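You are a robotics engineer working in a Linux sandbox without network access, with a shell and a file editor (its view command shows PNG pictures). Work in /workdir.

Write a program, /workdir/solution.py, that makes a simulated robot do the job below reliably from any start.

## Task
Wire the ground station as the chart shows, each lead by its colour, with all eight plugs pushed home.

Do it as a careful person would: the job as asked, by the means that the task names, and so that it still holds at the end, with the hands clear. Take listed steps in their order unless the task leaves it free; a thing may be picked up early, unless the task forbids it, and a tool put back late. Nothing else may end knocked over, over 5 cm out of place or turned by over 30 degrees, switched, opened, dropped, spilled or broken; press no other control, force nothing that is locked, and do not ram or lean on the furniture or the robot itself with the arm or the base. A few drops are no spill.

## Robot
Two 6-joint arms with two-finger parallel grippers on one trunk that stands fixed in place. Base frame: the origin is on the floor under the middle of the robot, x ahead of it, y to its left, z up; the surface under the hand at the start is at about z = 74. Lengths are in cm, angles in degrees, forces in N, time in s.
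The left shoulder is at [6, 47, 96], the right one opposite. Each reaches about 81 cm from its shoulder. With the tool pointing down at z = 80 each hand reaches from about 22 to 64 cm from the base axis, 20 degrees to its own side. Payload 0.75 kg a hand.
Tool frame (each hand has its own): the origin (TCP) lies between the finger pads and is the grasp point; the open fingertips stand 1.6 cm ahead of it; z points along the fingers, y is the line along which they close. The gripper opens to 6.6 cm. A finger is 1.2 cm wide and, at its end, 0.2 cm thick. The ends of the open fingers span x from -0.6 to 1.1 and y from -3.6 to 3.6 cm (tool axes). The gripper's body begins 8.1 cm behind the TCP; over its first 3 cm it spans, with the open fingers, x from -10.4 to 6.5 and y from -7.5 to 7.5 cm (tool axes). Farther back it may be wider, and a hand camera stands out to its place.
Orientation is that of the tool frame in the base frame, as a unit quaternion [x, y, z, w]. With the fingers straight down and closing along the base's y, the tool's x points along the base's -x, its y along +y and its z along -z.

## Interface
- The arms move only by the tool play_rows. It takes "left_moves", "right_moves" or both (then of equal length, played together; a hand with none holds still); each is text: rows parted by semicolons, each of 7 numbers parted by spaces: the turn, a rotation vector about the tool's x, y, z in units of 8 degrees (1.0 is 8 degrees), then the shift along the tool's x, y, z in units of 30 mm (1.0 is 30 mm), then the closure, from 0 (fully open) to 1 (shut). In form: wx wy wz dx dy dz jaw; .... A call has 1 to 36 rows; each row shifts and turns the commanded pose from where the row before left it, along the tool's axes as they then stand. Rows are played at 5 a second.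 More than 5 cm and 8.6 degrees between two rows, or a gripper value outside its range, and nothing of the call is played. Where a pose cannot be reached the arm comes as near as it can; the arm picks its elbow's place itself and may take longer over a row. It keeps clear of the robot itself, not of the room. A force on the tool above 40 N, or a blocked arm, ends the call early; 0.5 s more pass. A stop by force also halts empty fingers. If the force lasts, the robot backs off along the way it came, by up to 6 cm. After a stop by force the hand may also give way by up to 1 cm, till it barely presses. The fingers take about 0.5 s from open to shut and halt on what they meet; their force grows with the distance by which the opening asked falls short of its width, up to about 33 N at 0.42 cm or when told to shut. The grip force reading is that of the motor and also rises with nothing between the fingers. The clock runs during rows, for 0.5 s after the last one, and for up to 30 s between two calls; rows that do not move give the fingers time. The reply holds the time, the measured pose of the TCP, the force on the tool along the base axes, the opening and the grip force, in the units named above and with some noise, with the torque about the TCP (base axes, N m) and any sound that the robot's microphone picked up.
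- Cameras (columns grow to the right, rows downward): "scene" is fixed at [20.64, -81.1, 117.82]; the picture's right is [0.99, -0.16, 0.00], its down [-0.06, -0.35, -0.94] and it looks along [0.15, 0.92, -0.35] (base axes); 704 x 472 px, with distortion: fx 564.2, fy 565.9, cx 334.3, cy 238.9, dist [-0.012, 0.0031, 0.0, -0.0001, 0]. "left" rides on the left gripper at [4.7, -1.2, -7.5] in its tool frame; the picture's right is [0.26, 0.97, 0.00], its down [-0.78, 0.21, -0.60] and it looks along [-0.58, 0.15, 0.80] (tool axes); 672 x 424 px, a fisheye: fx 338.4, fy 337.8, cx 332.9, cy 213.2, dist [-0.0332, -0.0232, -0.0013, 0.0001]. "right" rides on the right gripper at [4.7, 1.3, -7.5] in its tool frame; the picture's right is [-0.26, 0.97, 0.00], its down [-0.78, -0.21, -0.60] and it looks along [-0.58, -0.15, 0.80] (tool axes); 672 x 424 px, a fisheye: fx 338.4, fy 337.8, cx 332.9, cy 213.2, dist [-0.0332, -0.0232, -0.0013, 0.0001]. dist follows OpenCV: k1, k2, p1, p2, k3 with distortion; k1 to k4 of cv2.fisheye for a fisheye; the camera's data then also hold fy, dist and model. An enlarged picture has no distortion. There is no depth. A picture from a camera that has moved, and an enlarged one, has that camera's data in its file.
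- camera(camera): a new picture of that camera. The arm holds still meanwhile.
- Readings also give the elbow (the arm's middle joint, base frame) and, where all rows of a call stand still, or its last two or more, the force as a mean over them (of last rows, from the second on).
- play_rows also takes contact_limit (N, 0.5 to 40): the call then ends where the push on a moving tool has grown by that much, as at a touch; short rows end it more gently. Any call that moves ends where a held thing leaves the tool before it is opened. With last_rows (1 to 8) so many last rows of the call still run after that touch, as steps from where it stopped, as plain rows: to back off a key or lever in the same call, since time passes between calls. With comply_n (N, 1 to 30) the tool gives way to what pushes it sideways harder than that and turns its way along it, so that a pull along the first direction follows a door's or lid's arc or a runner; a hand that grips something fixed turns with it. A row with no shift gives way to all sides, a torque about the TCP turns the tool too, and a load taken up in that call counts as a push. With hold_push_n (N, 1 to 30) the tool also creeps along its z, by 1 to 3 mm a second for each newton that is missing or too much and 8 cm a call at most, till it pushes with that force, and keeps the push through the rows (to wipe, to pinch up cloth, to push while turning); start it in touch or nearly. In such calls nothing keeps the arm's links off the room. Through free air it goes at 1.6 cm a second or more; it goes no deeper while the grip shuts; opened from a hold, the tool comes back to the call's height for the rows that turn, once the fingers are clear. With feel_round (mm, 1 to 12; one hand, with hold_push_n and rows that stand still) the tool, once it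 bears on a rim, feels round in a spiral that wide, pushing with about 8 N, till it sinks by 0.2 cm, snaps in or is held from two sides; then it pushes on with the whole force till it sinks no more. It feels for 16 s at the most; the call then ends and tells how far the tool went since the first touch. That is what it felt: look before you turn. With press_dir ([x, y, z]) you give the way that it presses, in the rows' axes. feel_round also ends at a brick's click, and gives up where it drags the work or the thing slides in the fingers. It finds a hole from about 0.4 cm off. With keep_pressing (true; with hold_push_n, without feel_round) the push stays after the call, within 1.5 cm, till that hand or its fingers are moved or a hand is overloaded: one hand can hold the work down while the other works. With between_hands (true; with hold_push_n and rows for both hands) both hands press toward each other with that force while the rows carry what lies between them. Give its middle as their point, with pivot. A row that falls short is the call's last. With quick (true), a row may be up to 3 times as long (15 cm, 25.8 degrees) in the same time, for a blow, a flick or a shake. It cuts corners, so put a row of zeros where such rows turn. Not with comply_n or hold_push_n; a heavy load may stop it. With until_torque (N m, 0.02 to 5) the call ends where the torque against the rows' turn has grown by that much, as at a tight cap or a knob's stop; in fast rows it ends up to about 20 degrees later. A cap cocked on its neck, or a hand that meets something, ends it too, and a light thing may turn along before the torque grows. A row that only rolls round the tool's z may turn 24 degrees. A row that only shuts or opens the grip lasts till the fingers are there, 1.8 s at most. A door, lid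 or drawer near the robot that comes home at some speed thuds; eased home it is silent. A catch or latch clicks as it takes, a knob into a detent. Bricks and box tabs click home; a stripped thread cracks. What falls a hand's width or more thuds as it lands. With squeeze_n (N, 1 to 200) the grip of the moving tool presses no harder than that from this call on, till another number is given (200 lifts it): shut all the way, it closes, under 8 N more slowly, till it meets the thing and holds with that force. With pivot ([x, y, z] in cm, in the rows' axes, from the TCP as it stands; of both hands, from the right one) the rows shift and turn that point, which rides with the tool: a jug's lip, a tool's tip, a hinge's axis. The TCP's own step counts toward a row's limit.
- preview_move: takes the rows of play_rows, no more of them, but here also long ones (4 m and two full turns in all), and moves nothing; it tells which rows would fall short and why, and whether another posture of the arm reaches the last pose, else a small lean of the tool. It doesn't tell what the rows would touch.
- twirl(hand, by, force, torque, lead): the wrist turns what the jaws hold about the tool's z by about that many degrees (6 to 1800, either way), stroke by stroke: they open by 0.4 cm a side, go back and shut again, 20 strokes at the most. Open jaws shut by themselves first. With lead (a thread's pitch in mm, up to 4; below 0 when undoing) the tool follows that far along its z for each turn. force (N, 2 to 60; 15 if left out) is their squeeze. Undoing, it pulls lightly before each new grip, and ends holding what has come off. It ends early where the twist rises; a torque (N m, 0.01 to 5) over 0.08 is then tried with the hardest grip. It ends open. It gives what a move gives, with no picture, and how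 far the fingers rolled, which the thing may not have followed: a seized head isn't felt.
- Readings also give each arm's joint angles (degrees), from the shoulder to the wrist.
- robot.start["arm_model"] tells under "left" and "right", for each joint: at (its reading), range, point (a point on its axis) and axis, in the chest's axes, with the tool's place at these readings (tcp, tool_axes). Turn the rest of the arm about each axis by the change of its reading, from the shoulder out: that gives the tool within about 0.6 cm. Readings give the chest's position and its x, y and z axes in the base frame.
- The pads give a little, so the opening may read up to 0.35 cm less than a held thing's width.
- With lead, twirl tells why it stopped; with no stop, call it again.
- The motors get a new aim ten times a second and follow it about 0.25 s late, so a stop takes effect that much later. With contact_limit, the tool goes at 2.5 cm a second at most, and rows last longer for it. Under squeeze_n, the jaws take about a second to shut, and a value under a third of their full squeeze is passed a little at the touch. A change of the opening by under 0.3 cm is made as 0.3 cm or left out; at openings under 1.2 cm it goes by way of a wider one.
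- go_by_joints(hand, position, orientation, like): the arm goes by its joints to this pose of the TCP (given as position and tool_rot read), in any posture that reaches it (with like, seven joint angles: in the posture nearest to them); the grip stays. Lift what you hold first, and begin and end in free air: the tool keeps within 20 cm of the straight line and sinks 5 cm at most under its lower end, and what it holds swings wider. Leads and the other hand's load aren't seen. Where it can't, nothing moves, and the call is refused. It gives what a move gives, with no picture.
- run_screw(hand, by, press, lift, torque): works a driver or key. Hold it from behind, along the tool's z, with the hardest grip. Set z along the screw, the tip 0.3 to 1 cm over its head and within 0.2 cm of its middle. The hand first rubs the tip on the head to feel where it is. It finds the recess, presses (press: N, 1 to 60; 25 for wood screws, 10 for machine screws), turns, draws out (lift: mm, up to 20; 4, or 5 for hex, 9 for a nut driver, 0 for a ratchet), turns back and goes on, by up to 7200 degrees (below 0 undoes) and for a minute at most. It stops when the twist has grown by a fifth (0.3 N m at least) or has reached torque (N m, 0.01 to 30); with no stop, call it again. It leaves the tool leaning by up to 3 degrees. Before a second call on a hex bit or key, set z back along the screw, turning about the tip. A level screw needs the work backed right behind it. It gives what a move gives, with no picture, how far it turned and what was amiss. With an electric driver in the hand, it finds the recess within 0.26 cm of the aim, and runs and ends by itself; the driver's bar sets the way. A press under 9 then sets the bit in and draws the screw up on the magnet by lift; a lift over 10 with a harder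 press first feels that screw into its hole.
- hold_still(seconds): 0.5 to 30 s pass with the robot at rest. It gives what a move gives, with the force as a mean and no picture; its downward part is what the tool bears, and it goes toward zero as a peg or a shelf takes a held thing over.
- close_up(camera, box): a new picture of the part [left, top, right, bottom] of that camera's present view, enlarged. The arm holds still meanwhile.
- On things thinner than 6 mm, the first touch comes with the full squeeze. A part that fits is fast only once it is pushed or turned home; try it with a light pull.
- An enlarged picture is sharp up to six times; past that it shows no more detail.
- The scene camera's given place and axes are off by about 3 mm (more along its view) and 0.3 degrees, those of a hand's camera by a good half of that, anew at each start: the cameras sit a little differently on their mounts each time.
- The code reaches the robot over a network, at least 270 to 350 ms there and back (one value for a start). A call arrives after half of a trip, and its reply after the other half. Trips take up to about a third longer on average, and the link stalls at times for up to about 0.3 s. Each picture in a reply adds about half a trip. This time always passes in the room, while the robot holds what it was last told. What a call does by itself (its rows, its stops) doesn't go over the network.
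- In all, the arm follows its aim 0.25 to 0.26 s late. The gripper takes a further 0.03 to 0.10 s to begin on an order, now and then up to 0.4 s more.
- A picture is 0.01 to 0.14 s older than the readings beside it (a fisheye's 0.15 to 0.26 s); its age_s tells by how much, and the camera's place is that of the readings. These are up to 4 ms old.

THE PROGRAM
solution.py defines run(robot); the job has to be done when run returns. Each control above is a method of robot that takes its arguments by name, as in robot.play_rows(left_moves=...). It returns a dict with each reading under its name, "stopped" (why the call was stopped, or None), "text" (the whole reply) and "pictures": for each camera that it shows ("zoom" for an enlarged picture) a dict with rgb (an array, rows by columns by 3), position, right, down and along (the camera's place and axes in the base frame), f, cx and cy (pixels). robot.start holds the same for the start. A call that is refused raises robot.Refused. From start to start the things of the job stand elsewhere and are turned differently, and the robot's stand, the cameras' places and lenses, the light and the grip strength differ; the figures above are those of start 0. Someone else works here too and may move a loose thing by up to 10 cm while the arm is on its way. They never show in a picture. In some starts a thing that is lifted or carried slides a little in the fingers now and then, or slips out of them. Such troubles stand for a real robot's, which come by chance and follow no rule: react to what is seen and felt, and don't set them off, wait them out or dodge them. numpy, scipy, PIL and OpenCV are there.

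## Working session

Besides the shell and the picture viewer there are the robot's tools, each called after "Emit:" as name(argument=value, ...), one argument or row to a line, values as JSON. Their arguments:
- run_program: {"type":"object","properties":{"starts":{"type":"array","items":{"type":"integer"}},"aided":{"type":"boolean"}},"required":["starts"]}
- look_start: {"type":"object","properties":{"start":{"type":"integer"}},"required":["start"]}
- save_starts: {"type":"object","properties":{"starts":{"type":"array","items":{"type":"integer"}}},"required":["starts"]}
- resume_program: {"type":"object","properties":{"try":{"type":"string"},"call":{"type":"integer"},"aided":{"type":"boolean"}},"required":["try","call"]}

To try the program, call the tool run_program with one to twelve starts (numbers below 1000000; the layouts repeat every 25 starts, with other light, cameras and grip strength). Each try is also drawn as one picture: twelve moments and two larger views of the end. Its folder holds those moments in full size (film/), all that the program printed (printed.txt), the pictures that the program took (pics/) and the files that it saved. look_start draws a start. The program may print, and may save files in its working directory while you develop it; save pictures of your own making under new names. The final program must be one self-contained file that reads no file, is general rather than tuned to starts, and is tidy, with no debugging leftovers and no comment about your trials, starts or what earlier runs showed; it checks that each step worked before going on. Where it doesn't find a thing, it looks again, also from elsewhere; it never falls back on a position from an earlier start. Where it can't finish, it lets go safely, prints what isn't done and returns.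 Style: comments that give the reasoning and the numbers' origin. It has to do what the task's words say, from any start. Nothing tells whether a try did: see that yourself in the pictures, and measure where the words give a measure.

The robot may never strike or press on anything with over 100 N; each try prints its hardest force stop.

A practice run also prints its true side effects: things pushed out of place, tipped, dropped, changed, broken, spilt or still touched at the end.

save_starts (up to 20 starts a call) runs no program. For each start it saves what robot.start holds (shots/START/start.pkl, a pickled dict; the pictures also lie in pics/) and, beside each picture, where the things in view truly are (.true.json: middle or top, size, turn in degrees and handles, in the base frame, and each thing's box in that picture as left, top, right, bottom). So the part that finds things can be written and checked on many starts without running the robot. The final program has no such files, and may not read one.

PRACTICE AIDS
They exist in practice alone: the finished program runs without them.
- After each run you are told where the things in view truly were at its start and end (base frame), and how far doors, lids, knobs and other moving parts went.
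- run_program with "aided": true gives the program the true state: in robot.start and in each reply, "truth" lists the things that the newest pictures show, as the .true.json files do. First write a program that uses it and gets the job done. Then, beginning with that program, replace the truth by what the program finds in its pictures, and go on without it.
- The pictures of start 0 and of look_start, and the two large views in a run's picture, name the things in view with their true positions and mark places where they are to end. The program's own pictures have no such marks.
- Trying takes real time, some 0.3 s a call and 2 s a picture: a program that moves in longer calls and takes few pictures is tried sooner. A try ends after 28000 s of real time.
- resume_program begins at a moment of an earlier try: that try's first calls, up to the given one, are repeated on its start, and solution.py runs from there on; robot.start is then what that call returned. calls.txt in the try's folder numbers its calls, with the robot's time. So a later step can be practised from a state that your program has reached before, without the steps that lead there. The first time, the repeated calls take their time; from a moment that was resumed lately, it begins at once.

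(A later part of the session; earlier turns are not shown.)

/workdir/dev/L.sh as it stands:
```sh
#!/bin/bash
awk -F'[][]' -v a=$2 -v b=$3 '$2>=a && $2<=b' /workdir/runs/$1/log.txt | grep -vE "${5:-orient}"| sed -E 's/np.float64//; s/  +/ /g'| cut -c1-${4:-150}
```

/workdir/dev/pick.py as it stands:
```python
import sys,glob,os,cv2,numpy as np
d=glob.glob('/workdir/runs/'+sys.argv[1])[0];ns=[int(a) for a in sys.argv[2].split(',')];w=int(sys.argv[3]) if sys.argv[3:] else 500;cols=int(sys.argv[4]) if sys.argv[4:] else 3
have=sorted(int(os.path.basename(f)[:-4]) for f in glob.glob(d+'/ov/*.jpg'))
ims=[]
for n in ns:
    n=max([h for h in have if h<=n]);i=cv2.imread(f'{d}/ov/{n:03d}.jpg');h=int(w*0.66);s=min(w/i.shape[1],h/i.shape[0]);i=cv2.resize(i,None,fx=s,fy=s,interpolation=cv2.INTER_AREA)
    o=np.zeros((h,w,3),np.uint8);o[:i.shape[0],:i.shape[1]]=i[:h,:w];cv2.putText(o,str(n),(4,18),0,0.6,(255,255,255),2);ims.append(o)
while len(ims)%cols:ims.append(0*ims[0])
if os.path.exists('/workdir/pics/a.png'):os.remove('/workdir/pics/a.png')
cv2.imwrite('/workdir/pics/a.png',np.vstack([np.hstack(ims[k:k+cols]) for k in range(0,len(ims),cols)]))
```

View /workdir/pics/a.png

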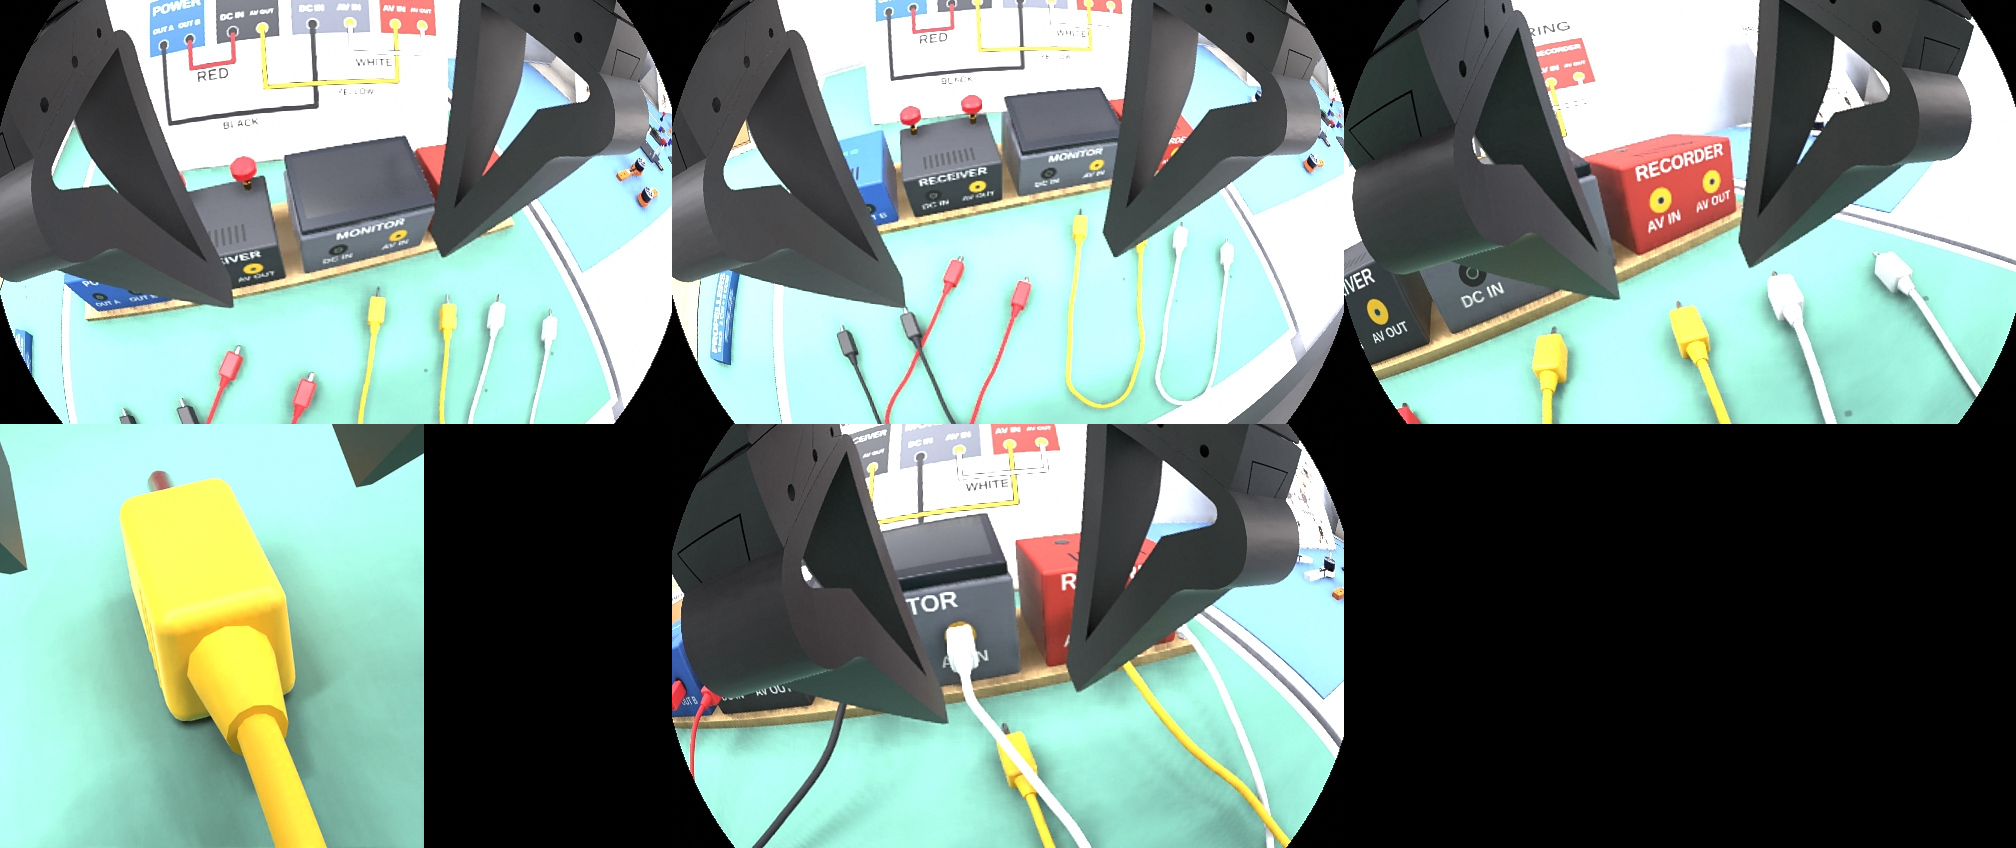

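```bash
cd /workdir; dev/L.sh 027_start216 0 335 200 'plug \[|orient|creep|push|pull|lean|down|mouth|width|gap|snap' | sed -E 's/white/w/g; s/black/b/g; s/yellow/y/g; s/red/r/g' | head -80
```

```text
[0] station [50.66 -5.51 73.94] 0.2 (np.int64(273), (0.975)) (np.int64(185), np.float64(0.9343434343434344))
[3] loose w(-12,-24,0:0.99) w(-12,-17,0:1.00) y(-11,-11,12:0.81) y(-13,-4,12:0.90) r(-11,2,-18:0.88) r(-10,9,-18:0.92) b(-3,17,33:0.85) b(-7,22,36:0.94)
[3] order 44.8 r 2 ('POWER OUT B', (0.0)) [0. 0. 0. 0. 0. 0. 0. 0.] [0. 0. 0. 0. 0. 0. 1. 0.]
[3] relay 28.8
[3] ===== b [-3.1 16.5] left 35 [-15. 6.]
[8] loose w(-12,-24,0:0.69) w(-12,-17,0:0.69) y(-11,-11,12:0.69) y(-13,-4,12:0.69) r(-11,2,-18:0.69) r(-10,9,-18:0.69) b(-3,16,33:1.02) b(-7,22,36:1.18)
[20] loose w(-12,-24,0:0.69) w(-12,-17,-3:1.18) y(-11,-11,12:0.93) y(-13,-4,9:0.98) b(-12,1,-180:0.55) r(-12,2,-21:0.85) r(-10,9,-18:0.69) b(-7,23,33:0.88)
[22] loose w(-12,-24,-3:0.92) w(-12,-17,-3:0.69) y(-11,-11,12:0.69) y(-13,-4,9:0.69) b(-11,2,-3:0.81) r(-14,3,-18:0.53) r(-11,7,-21:0.92) b(-7,23,33:0.69)
[25] loose w(-12,-24,0:1.19) w(-12,-17,0:1.20) y(-11,-11,12:1.06) y(-12,-4,12:0.90) b(-11,2,0:0.80) r(-14,3,-18:0.53) r(-11,7,-21:1.02) b(-7,23,36:1.11)
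[27] loose w(-12,-24,-3:1.19) w(-12,-17,0:1.19) y(-11,-11,12:1.03) y(-13,-4,12:1.06) b(-11,2,-3:1.06) r(-11,7,-21:1.15) b(-7,23,36:1.14)
[29] loose w(-12,-24,0:1.20) w(-12,-17,0:1.20) y(-11,-11,15:1.04) y(-13,-4,12:0.69) b(-11,2,-3:0.69) r(-11,7,-21:0.69) b(-7,23,36:0.69)
[32] loose w(-12,-24,0:0.69) w(-12,-17,0:0.69) y(-11,-11,15:0.69) y(-12,-4,9:0.80) b(-11,1,15:0.90) r(-12,2,-21:0.83) r(-11,7,-24:1.11) b(-7,23,36:0.69)
[32] order 27.0 r 7 ('POWER OUT B', (0.0)) [0. 0. 0. 0. 0. 0. 0. 0.] [0. 0. 0. 0. 0. 0. 0. 0.]
[32] ===== r [-10.8 7.1] left 25 POWER OUT B
[34] loose w(-12,-24,0:0.69) w(-12,-17,0:0.69) y(-11,-11,12:0.96) y(-13,-4,12:1.13) b(-11,1,3:0.84) r(-12,3,-18:0.94) r(-11,7,-21:1.14) b(-7,23,36:1.16)
[65] loose w(-12,-24,-3:1.19) w(-12,-17,0:1.19) y(-11,-11,9:0.96) y(-13,-4,12:0.93) r(-12,2,-33:0.97) b(-9,11,-12:0.82) b(-7,23,36:0.69)
[65] order 37.4 r 2 ('RECEIVER DC IN', (0.0)) [0. 0. 0. 0. 0. 0. 0.] [0. 0. 0. 0. 0. 1. 0.]
[65] relay 20.7
[65] ===== b [-9.3 11.4] left 25 [-19. 3.]
[67] loose w(-12,-24,-3:0.69) w(-12,-17,0:0.69) y(-11,-11,9:0.69) y(-13,-4,12:0.91) r(-12,2,-36:1.18) b(-9,11,-15:1.14) b(-7,23,-3:1.15)
[79] loose w(-12,-24,-3:1.17) w(-12,-16,-3:1.00) y(-11,-11,9:0.69) y(-13,-4,12:0.69) r(-12,2,-36:0.69) b(-12,11,18:0.82) b(-7,23,24:0.82)
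[79] order 27.2 r 2 ('RECEIVER DC IN', (0.0)) [0. 0. 0. 0. 0. 0. 0.] [0. 0. 0. 0. 0. 1. 0.]
[79] relay 19.2
[79] ===== r [-11.6 2.5] left 25 [-7. 9.]
[81] loose w(-12,-24,-3:0.69) w(-12,-16,-3:0.69) y(-11,-11,9:0.69) y(-13,-4,12:0.84) r(-11,2,-24:1.19) b(-12,10,18:1.11) b(-7,23,24:0.69)
[93] loose w(-12,-24,-3:1.18) w(-12,-17,0:1.19) y(-11,-11,12:0.84) y(-13,-4,12:0.77) r(-7,9,9:0.94) b(-12,11,21:1.07) b(-7,23,24:0.69)
[93] order 13.7 y -11 ('RECEIVER AV OUT', (1.9)) [0. 0. 0. 0. 0. 0. 0.] [0. 0. 0. 0. 0.2 0. 0. ]
[93] ===== y [-11.4 -11. ] right 25 RECEIVER AV OUT
[96] loose w(-12,-24,-3:1.19) w(-12,-17,0:1.20) y(-11,-11,12:1.17) y(-13,-4,15:1.15) r(-7,9,9:0.69) b(-12,11,21:0.69) b(-7,23,24:0.69)
[127] loose w(-12,-24,-3:1.19) w(-12,-17,-3:1.19) y(-11,-3,-78:0.85) r(-7,9,12:0.98) b(-12,11,18:1.13) b(-7,23,21:1.14)
[127] order 21.5 w -17 ('MONITOR AV IN', (0.5)) [0. 0. 0. 0.7 0.6 0. ] [0. 0. 0. 0.7 0.6 0. ]
[127] ===== w [-11.8 -16.6] right 15 MONITOR AV IN
[129] loose w(-12,-24,0:1.05) w(-12,-17,0:1.20) y(-12,-4,-81:1.13) r(-7,9,12:0.69) b(-12,11,18:0.69) b(-7,23,21:0.69)
[159] loose w(-11,-24,-36:0.99) y(-11,-3,-81:1.09) r(-7,9,12:1.18) b(-12,11,39:0.77) b(-7,23,24:1.14)
[159] order 20.2 w -24 ('RECORDER AV OUT', (0.0)) [0. 0. 0.7 0.7 0. ] [0. 0. 0.7 0.7 0. ]
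[159] ===== w [-11. -23.5] right 25 RECORDER AV OUT
[161] loose w(-11,-24,-33:1.20) y(-11,-3,-81:0.69) r(-7,9,12:0.69) b(-12,11,39:0.69) b(-7,23,24:0.69)
[189] order 19.3 y -3 ('RECORDER AV IN', (0.9)) [0. 0.7 0.7 0. ] [0. 0.7 0. 0. ]
[189] ===== y [-11.3 -3.4] right 15 RECORDER AV IN
[191] loose y(-11,-3,-81:1.06) r(-7,9,12:0.69) b(-12,11,39:0.69) b(-7,23,24:0.69)
[220] order 17.8 b 11 ('MONITOR DC IN', (0.0)) [0.7 0. 0. ] [0.7 0. 0. ]
[220] ===== b [-11.5 10.8] right 25 MONITOR DC IN
[222] loose r(-7,9,12:0.94) b(-12,11,18:1.11) b(-7,23,24:0.69)
[253] loose r(-7,9,12:0.69) b(-7,22,57:0.93)
[253] order 33.0 r 9 ('RECEIVER DC IN', (0.2)) [0.3 1. ] [0. 1.]
[253] ===== r [-7. 9.1] left 25 RECEIVER DC IN
[256] loose r(-4,11,54:0.97) b(-7,22,57:1.02)
[256] FAILED the plug is not where it was seen
[256] order 57.9 r 11 ('RECEIVER DC IN', (39.9)) [1. 1.] [0. 1.]
[256] relay 93.4
[256] ===== y RECEIVER AV OUT right 25 [-7. 3.]
[266] TEXT heard: pop
[275] loose r(-3,11,54:1.18) b(-7,21,63:1.08)
[277] loose y(-6,4,36:0.53) r(-4,11,54:1.16) b(-7,21,63:0.69)
[279] loose r(-4,11,57:1.18) b(-7,21,63:0.69)
[282] loose r(-3,12,54:1.12) b(-7,21,69:0.99)
[285] loose r(-3,12,54:0.69) b(-7,21,60:0.75)
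[288] loose r(-3,12,54:0.69) b(-7,21,60:0.69)
[288] ===== y RECORDER AV IN right 15 [ -9. -25.5]
[300] TEXT heard: pop
[302] HOIST [ -8. -16. 41.]
[311] loose y(-9,-25,3:0.78) y(-13,-15,21:0.84) r(-3,11,57:1.19) b(-7,21,63:1.03)
[311] ===== r POWER OUT B left 25 [-7. 27.]
[324] TEXT heard: pop
[326] HOIST [-16. 14. 41.]
[335] loose y(-9,-25,3:0.69) y(-14,-15,27:0.94) r(-14,14,-21:0.98) b(-14,19,69:0.84) r(-7,27,0:0.90)
[335] order 39.9 r 14 ('RECEIVER DC IN', (3.6)) [0. 0.9 0. 0. 0. ] [0. 0.9 0. 0.5 0. ]
[335] relay 44.3
[335] ===== r [-13.6 13.9] left 15 RECEIVER DC IN
```

```bash
cd /workdir; python dev/pick.py 027_start216 32,65,79,93,220,253,255,277,288 620 3
```

```text
(no output)
```

View /workdir/pics/a.png

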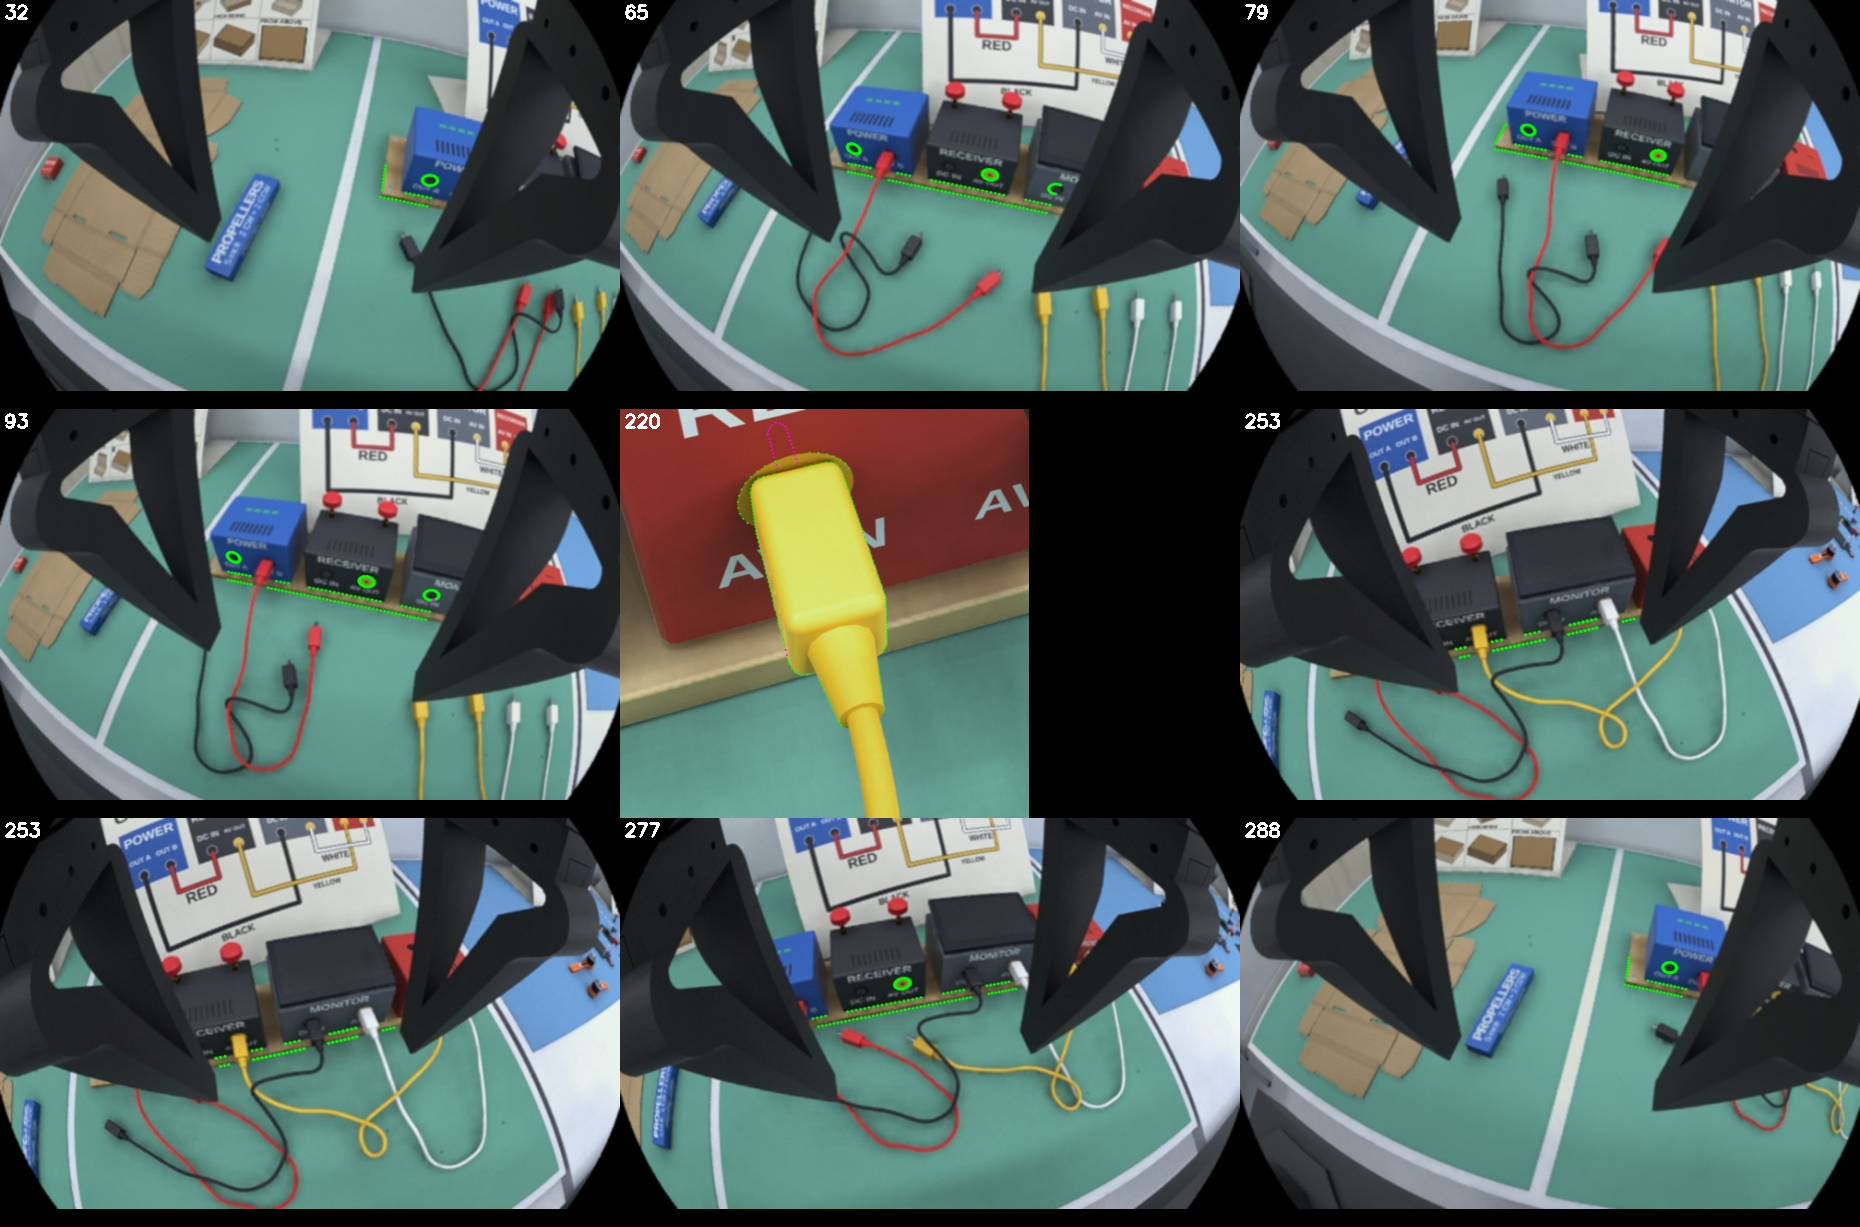

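```bash
cd /workdir; dev/L.sh 027_start221 160 345 170 'plug \[|orient|creep|push|pull|lean|down|mouth|width|gap|snap' | sed -E 's/white/w/g; s/black/b/g; s/yellow/y/g; s/red/r/g' | head -60;  python dev/pick.py 027_start221 3,121,172,204,239,270,306,340,358 620 3
```

```text
[170] loose y(-7,1,-12:1.13) r(-10,3,21:0.99) b(-16,4,-45:1.14) b(-13,25,27:1.13)
[170] order 18.8 r 3 ('RECEIVER DC IN', (3.7)) [0. 0. 0.4 0. ] [0. 0. 0.1 0. ]
[170] ===== r [-9.7 2.7] right 25 RECEIVER DC IN
[173] loose y(-7,1,-9:1.12) r(-10,3,21:1.20) b(-16,4,-45:0.69) b(-13,25,27:0.69)
[202] order 14.5 y 1 ('RECEIVER AV OUT', (1.1)) [0. 0.1 0. ] [0. 0.6 0. ]
[202] relay 15.6
[202] ===== y [-7. 0.7] right 35 RECEIVER AV OUT
[204] loose b(-16,4,-45:0.69) y(-7,14,87:0.70) b(-13,25,27:0.69)
[204] FAILED the plug is not where it was seen
[207] order 53.6 b 4 ('MONITOR DC IN', (1.2)) [0.1 1.7 0. ] [0. 1.7 0. ]
[207] ===== b [-15.9 4.1] right 15 MONITOR DC IN
[209] loose b(-14,5,-63:0.96) y(-7,14,81:1.11) b(-13,25,27:0.69)
[239] loose y(-7,14,81:0.69) b(-12,25,63:0.94)
[239] order 51.5 y 14 ('RECEIVER AV OUT', (42.5)) [1.9 0. ] [0. 0.]
[239] relay 91.1
[239] ===== r RECEIVER DC IN right 25 [-15. 10.5]
[248] TEXT heard: pop
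[257] loose y(-7,14,81:0.69) b(-12,25,66:1.13)
[259] loose r(-9,13,0:0.86) b(-12,24,69:1.08)
[261] loose r(-9,13,0:0.69) b(-12,24,66:1.05)
[264] loose r(-9,13,12:1.00) b(-12,25,63:1.10)
[267] loose r(-9,13,12:0.69) b(-12,25,63:0.69)
[270] loose y(-12,13,90:0.48) r(-9,13,12:0.69) b(-12,25,66:1.13)
[270] order 5.8 r 13 ('RECEIVER DC IN', (0.0)) [0.2 0. ] [0. 0.]
[270] ===== r [-8.8 13.2] left 25 RECEIVER DC IN
[272] loose y(-12,13,90:0.48) r(-9,13,12:1.06) b(-12,24,66:1.18)
[282] AGAIN [-0.22 2.77 -0.13]
[304] loose y(-9,12,84:0.78) b(-12,25,-117:0.93)
[304] order 34.9 b 25 ('POWER OUT A', (0.0)) [1.9 0. ] [1.3 0. ]
[304] ===== b [-12. 24.6] left 25 POWER OUT A
[306] loose y(-9,12,84:0.69) b(-12,25,63:1.14)
[306] FAILED the plug is not where it was seen
[306] order 31.4 y 12 ('RECEIVER AV OUT', (7.8)) [1. 0.] [0. 0.]
[306] ===== y [-8.8 11.9] right 25 RECEIVER AV OUT
[309] loose y(-9,12,84:1.04) b(-12,25,63:0.69)
[311] SNAG RECEIVER DC IN 0.0 0.75
[313] DRAG [-9. 6.]
[320] FAILED the plug had to be drawn clear first
[322] loose b(-12,25,63:0.69)
[324] loose y(-8,7,18:0.92) b(-12,25,69:1.14)
[324] order 25.1 y 7 ('RECEIVER AV OUT', (1.7)) [1. 0.] [0. 0.]
[324] ===== y [-7.6 7.4] left 35 RECEIVER AV OUT
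[327] loose y(-8,7,18:1.16) b(-12,25,69:0.69)
[329] SNAG RECEIVER DC IN 0.0 1.9400000000000002
[331] FAILED the fingers missed the plug
[334] order 27.2 y 7 ('RECEIVER AV OUT', (3.8)) [1. 0.] [0. 0.]
[334] ===== y [-7.7 7.4] left 25 RECEIVER AV OUT
[336] loose y(-7,8,27:1.02) b(-12,24,72:1.15)
[338] SNAG RECEIVER DC IN 0.0 1.6600000000000001
[338] FAILED a cord stays over the plug
[341] ===== r RECEIVER DC IN left 25 [-13. 9.]
```

View /workdir/pics/a.png

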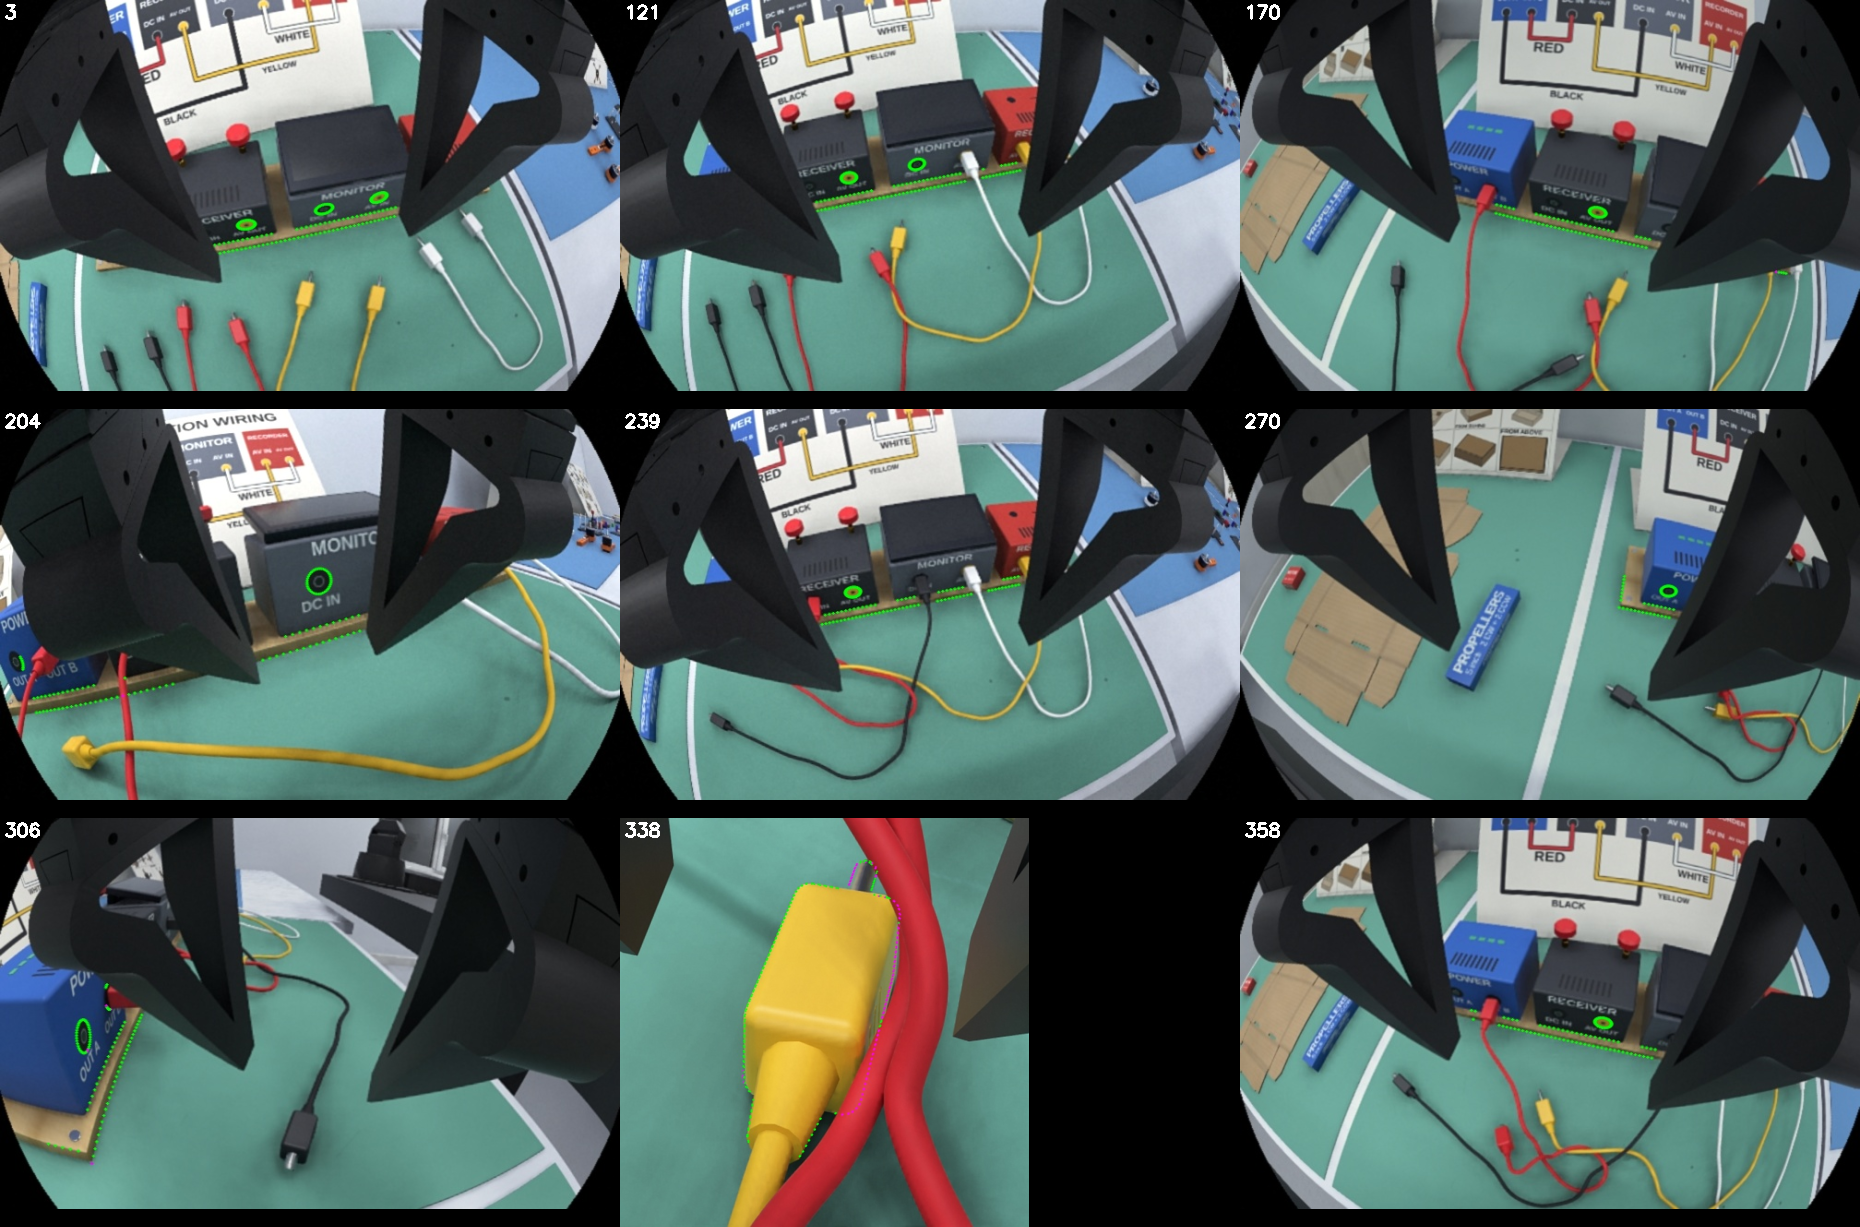

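```bash
cd /workdir; dev/L.sh 027_start207 85 280 170 'plug \[|orient|creep|push|pull|lean|down|mouth|width|gap|snap' | sed -E 's/white/w/g; s/black/b/g; s/yellow/y/g; s/red/r/g' | head -60;  python dev/pick.py 027_start207 5,118,120,134,168,179,202,218,249 620 3
```

```text
[87] loose w(-12,-22,27:1.15) w(-16,-15,27:1.18) y(-8,-11,-15:0.87) y(-4,-4,-24:1.13) r(-8,4,33:0.97) b(-15,6,-66:0.95)
[87] order 40.0 r 4 ('RECEIVER DC IN', (1.3)) [0. 0. 0. 0. 0. 0.7] [0. 0. 0. 0. 0. 1.]
[87] ===== r [-7.8 3.8] right 25 RECEIVER DC IN
[89] loose w(-12,-22,27:0.69) w(-16,-15,27:0.69) y(-8,-11,150:0.79) y(-4,-4,-21:1.15) r(-8,4,33:1.20) b(-15,6,-66:0.69)
[118] order 50.1 y -11 ('RECORDER AV IN', (36.5)) [0. 0. 0. 0. 1.] [0. 1. 0. 0. 1.]
[118] relay 29.8
[118] ===== y [ -7.6 -10.6] right 0 [-11. -6.]
[120] loose w(-12,-22,27:1.13) w(-16,-15,27:0.69) y(-7,-10,-54:1.18) y(-4,-4,-21:0.69) b(-15,6,-66:0.69)
[120] FAILED the plug is not where it was seen
[120] order 38.1 y -10 ('RECORDER AV IN', (0.0)) [0. 0. 0. 0. 1.] [0. 1. 0. 0. 1.]
[120] relay 28.7
[120] ===== w [-15.8 -15.4] right 15 [-21. -12.]
[122] loose w(-13,-22,27:1.16) w(-16,-16,27:1.20) y(-7,-10,-51:1.05) y(-4,-4,-21:0.69) b(-15,6,-66:0.69)
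[134] loose w(-13,-22,6:1.00) w(-22,-13,3:1.00) y(-7,-10,-48:0.85) y(-4,-4,-21:0.69) b(-15,6,-66:1.04)
[134] order 22.5 y -10 ('RECORDER AV IN', (0.0)) [0. 0. 0. 0. 1.] [0. 0.5 0. 0. 1. ]
[134] relay 28.3
[134] ===== y [ -7.2 -10.2] right 25 RECORDER AV IN
[136] loose w(-13,-22,6:0.69) w(-20,-12,27:0.78) y(-7,-10,-54:1.18) y(-4,-4,-21:0.69) b(-15,6,-66:0.69)
[167] loose w(-13,-21,6:1.17) w(-20,-12,27:0.69) y(-1,-4,-84:0.54) b(-15,6,-66:0.69)
[169] loose w(-13,-21,6:1.01) w(-22,-13,0:1.19) b(-14,4,-57:0.86)
[171] loose w(-14,-21,0:0.75) w(-22,-12,0:1.18) b(-14,4,-57:1.07)
[173] loose w(-13,-22,6:1.20) w(-22,-12,0:0.69) y(-1,-3,-90:0.46) b(-14,4,-57:0.69)
[176] loose w(-13,-22,6:0.69) w(-22,-12,0:0.69) y(-1,-3,-90:0.46) b(-14,4,-57:0.69)
[179] loose w(-13,-22,6:1.20) w(-22,-12,0:0.69) y(-1,-3,-90:0.46) b(-14,4,-60:0.95)
[179] ===== y RECORDER AV IN right 25 [ -7. -18.]
[190] TEXT heard: pop
[193] HOIST [-12. -6. 41.]
[202] loose w(-13,-21,6:1.19) y(-7,-18,-24:0.81) w(-22,-12,0:0.69) b(-14,4,-60:0.69) y(-5,8,9:0.85)
[202] order 40.8 b 4 ('MONITOR DC IN', (0.0)) [0. 0. 0. 0.5 1. ] [0. 0. 0. 0. 1.2]
[202] ===== b [-13.8 4.3] right 25 MONITOR DC IN
[204] loose w(-13,-21,6:0.69) y(-7,-18,-24:0.69) w(-22,-12,0:0.69) b(-13,5,-63:0.94) y(-5,7,33:0.75)
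[206] SNAG RECEIVER DC IN 0.30000000000000004 0.8300000000000001
[208] DRAG [-9. 1.5]
[214] FAILED the plug had to be drawn clear first
[216] loose w(-13,-21,6:1.17) y(-7,-18,-24:0.99) w(-22,-12,0:1.18) b(-9,2,-33:0.71) y(-5,8,60:0.86)
[216] order 31.5 b 2 ('MONITOR DC IN', (2.5)) [0. 0. 0. 0. 1.] [0. 0. 0. 0. 1.2]
[216] ===== b [-9. 1.9] right 15 MONITOR DC IN
[218] loose w(-13,-21,6:0.69) y(-7,-18,-24:0.69) w(-21,-12,0:1.14) b(-9,2,-33:0.95) y(-5,8,63:0.87)
[220] SNAG RECEIVER DC IN 0.39999999999999997 0.61
[222] TEXT stopped in row 1 (right hand): the force on the tool passed its limit at 40 N (the readings are from after the stop); the commanded pose is now the measur on
[222] FAILED stopped in row 1 (right hand): the force on the tool passed its limit at 40 N (the readings are from after the stop); the commanded pose is now the measur 
[225] order 35.6 b 2 ('MONITOR DC IN', (5.0)) [0. 0. 0. 0. 1.] [0. 0. 0. 0. 1.2]
[225] ===== b [-9.1 2. ] right 35 MONITOR DC IN
[227] loose w(-13,-21,6:0.69) y(-7,-18,-24:0.69) w(-21,-12,0:0.69) b(-9,2,-36:0.86) y(-4,8,51:0.63)
[237] FAILED the socket is not where it should be
[241] TEXT heard: pop
[249] ===== r RECEIVER DC IN right 25 RECEIVER DC IN
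[255] FAILED the socket is empty
[268] loose w(-12,-21,6:1.17) y(-7,-18,-36:0.97) w(-21,-12,6:0.89) b(-7,-2,-54:0.76) y(-3,0,21:0.94) r(-2,5,-9:0.65)
[270] loose w(-12,-21,6:0.69) y(-7,-18,-36:0.69) w(-22,-12,0:1.17) b(-7,-2,-54:0.86) y(-3,0,24:1.02) r(-2,5,-6:0.62)
[272] loose w(-13,-21,6:1.19) y(-7,-18,-33:0.96) w(-22,-12,0:0.69) b(-7,-2,-51:0.89) y(-4,0,18:1.12) r(-2,5,-6:0.62)
[274] loose w(-13,-21,3:1.13) y(-7,-18,-33:0.69) w(-21,-12,0:1.18) b(-7,-2,-51:0.99) y(-4,0,21:1.06) r(-2,5,-6:0.66)
[276] loose w(-13,-22,6:1.19) y(-7,-18,-33:1.08) w(-22,-13,-180:0.77) b(-7,-2,-51:0.69) y(-4,0,21:0.69) r(-2,5,-6:0.66)
[279] loose w(-13,-21,-18:0.73) y(-7,-18,-33:0.69) w(-22,-12,0:1.04) b(-7,-2,-51:0.69) y(-4,0,21:0.69) r(-2,5,-6:0.66)
[279] order 18.8 y 0 ('RECEIVER AV OUT', (2.5)) [0. 0. 0. 0. 0.] [0. 0. 0. 0.2 0. ]
[279] ===== y [-3.6 0.1] right 25 RECEIVER AV OUT
```

View /workdir/pics/a.png

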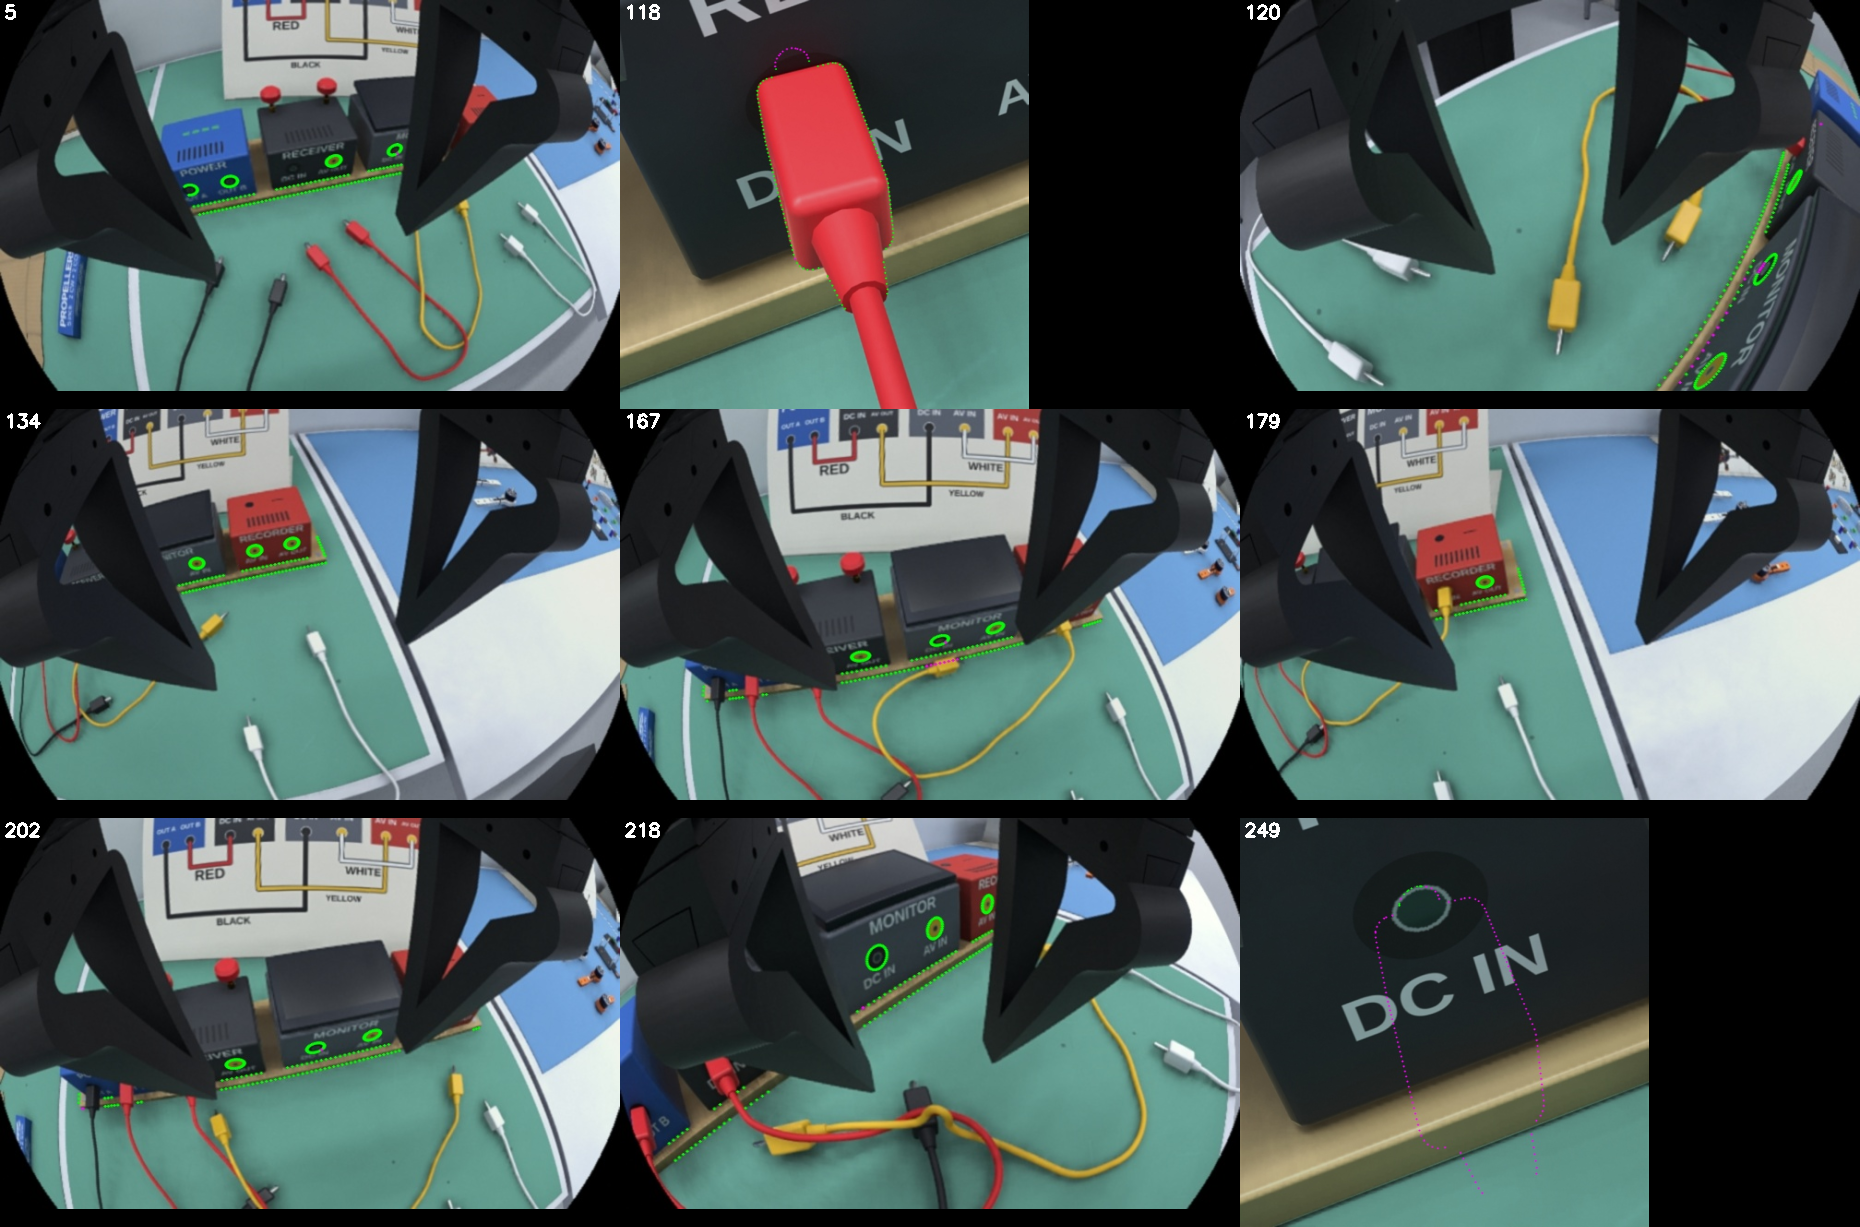

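```bash
cd /workdir; dev/L.sh 027_start200 100 290 170 'plug \[|orient|creep|push|pull|lean|down|width|snap' | sed -E 's/white/w/g; s/black/b/g; s/yellow/y/g; s/red/r/g' | head -50;  python dev/pick.py 027_start200 101,116,150,186,193,196,212,214,221,224,253,289 470 4
```

```text
[101] mouth BAD [] [0. 0. 0. 0. 0. 0.]
[101] gap RECEIVER DC IN 0.03 0.97
[101] order 35.3 y -13 ('RECORDER AV IN', (0.0)) [0. 0. 0. 0. 0.] [0. 1. 0. 0. 0.]
[101] relay 23.8
[101] ===== y [ -3.7 -12.8] right 25 [-17. -6.]
[104] loose w(-14,-24,-21:0.69) w(-11,-17,-27:0.69) y(-4,-13,15:1.09) y(-5,-6,15:1.17) b(-5,30,0:0.69)
[116] loose w(-14,-24,-21:0.69) w(-13,-18,-24:1.00) y(-6,-6,15:0.85) y(-14,-4,24:0.86) b(-5,30,0:0.69)
[116] order 19.5 y -6 ('RECEIVER AV OUT', (1.3)) [0. 0. 0. 0. 0.] [0. 0. 0. 0. 0.]
[116] ===== y [-6.1 -6.2] right 25 RECEIVER AV OUT
[118] loose w(-14,-24,-21:0.69) w(-13,-18,-24:0.69) y(-6,-6,15:1.18) y(-14,-4,24:0.69) b(-5,30,0:0.69)
[126] mouth ok [(31, 31), (24, 24), (24, 24)] [ 0.01 -0. 0.03 0.02 -0. -0. ]
[128] mouth ok [(26, 26), (24, 24), (24, 24)] [-0.02 0.05 0.03 0.05 -0.05 0.04]
[146] mouth ok [(15, 15)] [ 0. 0.03 0.04 0.04 -0.03 0.02]
[146] gap RECEIVER AV OUT -0.02 0.98
[148] loose w(-14,-24,-21:1.19) w(-13,-17,-30:1.20) b(-5,29,3:0.87)
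[150] loose w(-13,-24,-21:1.20) w(-13,-17,-30:1.20) y(-7,5,0:0.94) b(-5,30,3:1.09)
[150] order 34.9 w -17 ('MONITOR AV IN', (0.0)) [0. 0. 1. 0.] [0. 0. 1. 0.]
[150] ===== w [-12.7 -17.2] right 25 MONITOR AV IN
[152] loose w(-14,-23,-15:0.71) w(-13,-17,-30:1.20) y(-7,5,0:0.69) b(-5,30,3:0.69)
[160] mouth ok [(26, 26), (24, 24), (24, 24)] [ 0.01 0.02 0.01 0.02 -0.03 0.02]
[162] mouth ok [(28, 28), (24, 24), (24, 24)] [ 0.01 -0.02 -0. -0.01 -0.01 -0.02]
[182] mouth ok [(18, 18)] [ 0.01 0.02 0.03 0.03 -0.04 0.01]
[182] gap MONITOR AV IN 0.01 0.98
[184] loose w(-13,-23,-39:1.00) y(-7,5,0:1.13) b(-5,30,3:1.07)
[184] order 33.8 y 5 ('RECORDER AV IN', (0.0)) [0. 1. 0.] [0. 0. 0.]
[184] ===== y [-7.2 5. ] right 25 RECORDER AV IN
[186] loose w(-13,-23,-39:0.69) y(-7,5,9:1.03) b(-5,30,3:0.69)
[194] mouth ok [(17, 21), (24, 24), (24, 24)] [ 0.01 0.01 0.01 0.02 -0.03 0.01]
[196] mouth BAD [(9, 19)] [-0.05 0.06 -0.06 0.01 0.14 0.15]
[196] AGAIN [-0.46 -1.61 -1.97]
[198] mouth BAD [(6, 11)] [-0.06 0.04 -0.06 -0.02 0.15 0.12]
[198] AGAIN [-0.06 -3.77 0.03]
[200] mouth ok [(9, 13)] [-0.04 0.04 -0.03 0. 0.08 0.09]
[200] AGAIN [ 0.58 -2.99 0.23]
[202] mouth BAD [(22, 27), (6, 24), (0, 24)] [-0.02 -0.01 0.01 -0. 0.01 -0.01]
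[202] AGAIN [-0.18 11.94 0.48]
[204] mouth BAD [(1, 6)] [-0. -0.01 -0.01 -0.01 0.02 -0.01]
[204] AGAIN [-0.52 -3.12 0.02]
[204] FAILED the plug does not go in
[212] loose w(-13,-24,-48:1.19) y(-8,4,-39:0.93) b(-5,30,3:0.69)
[212] order 45.8 y 4 ('RECORDER AV IN', (13.8)) [0. 1. 0.] [0. 0. 0.]
[212] relay 53.3
[212] ===== y [-8.2 3.8] right 15 RECORDER AV IN
[214] loose w(-13,-24,-48:0.69) y(-8,4,-39:1.19) b(-5,30,3:0.69)
[222] mouth ok [(32, 32), (24, 24), (24, 24)] [ 0.02 0.01 0.01 0.02 -0.05 0.02]
[224] mouth ok [(25, 25), (24, 24), (24, 24)] [ 0. 0.01 -0.01 0.01 -0.03 0.02]
[244] TEXT stopped in row 2 (right hand): the force on the tool passed its limit at 40 N (the readings are from after the stop); the commanded pose is now the measur on
[250] mouth ok [(19, 20)] [ 0.02 0.03 0.05 0.04 -0.06 0.01]
[250] gap RECORDER AV IN 0.46 0.64
[253] mouth ok [(15, 15)] [ 0.01 0.04 0.02 0.03 -0.04 0.02]
```

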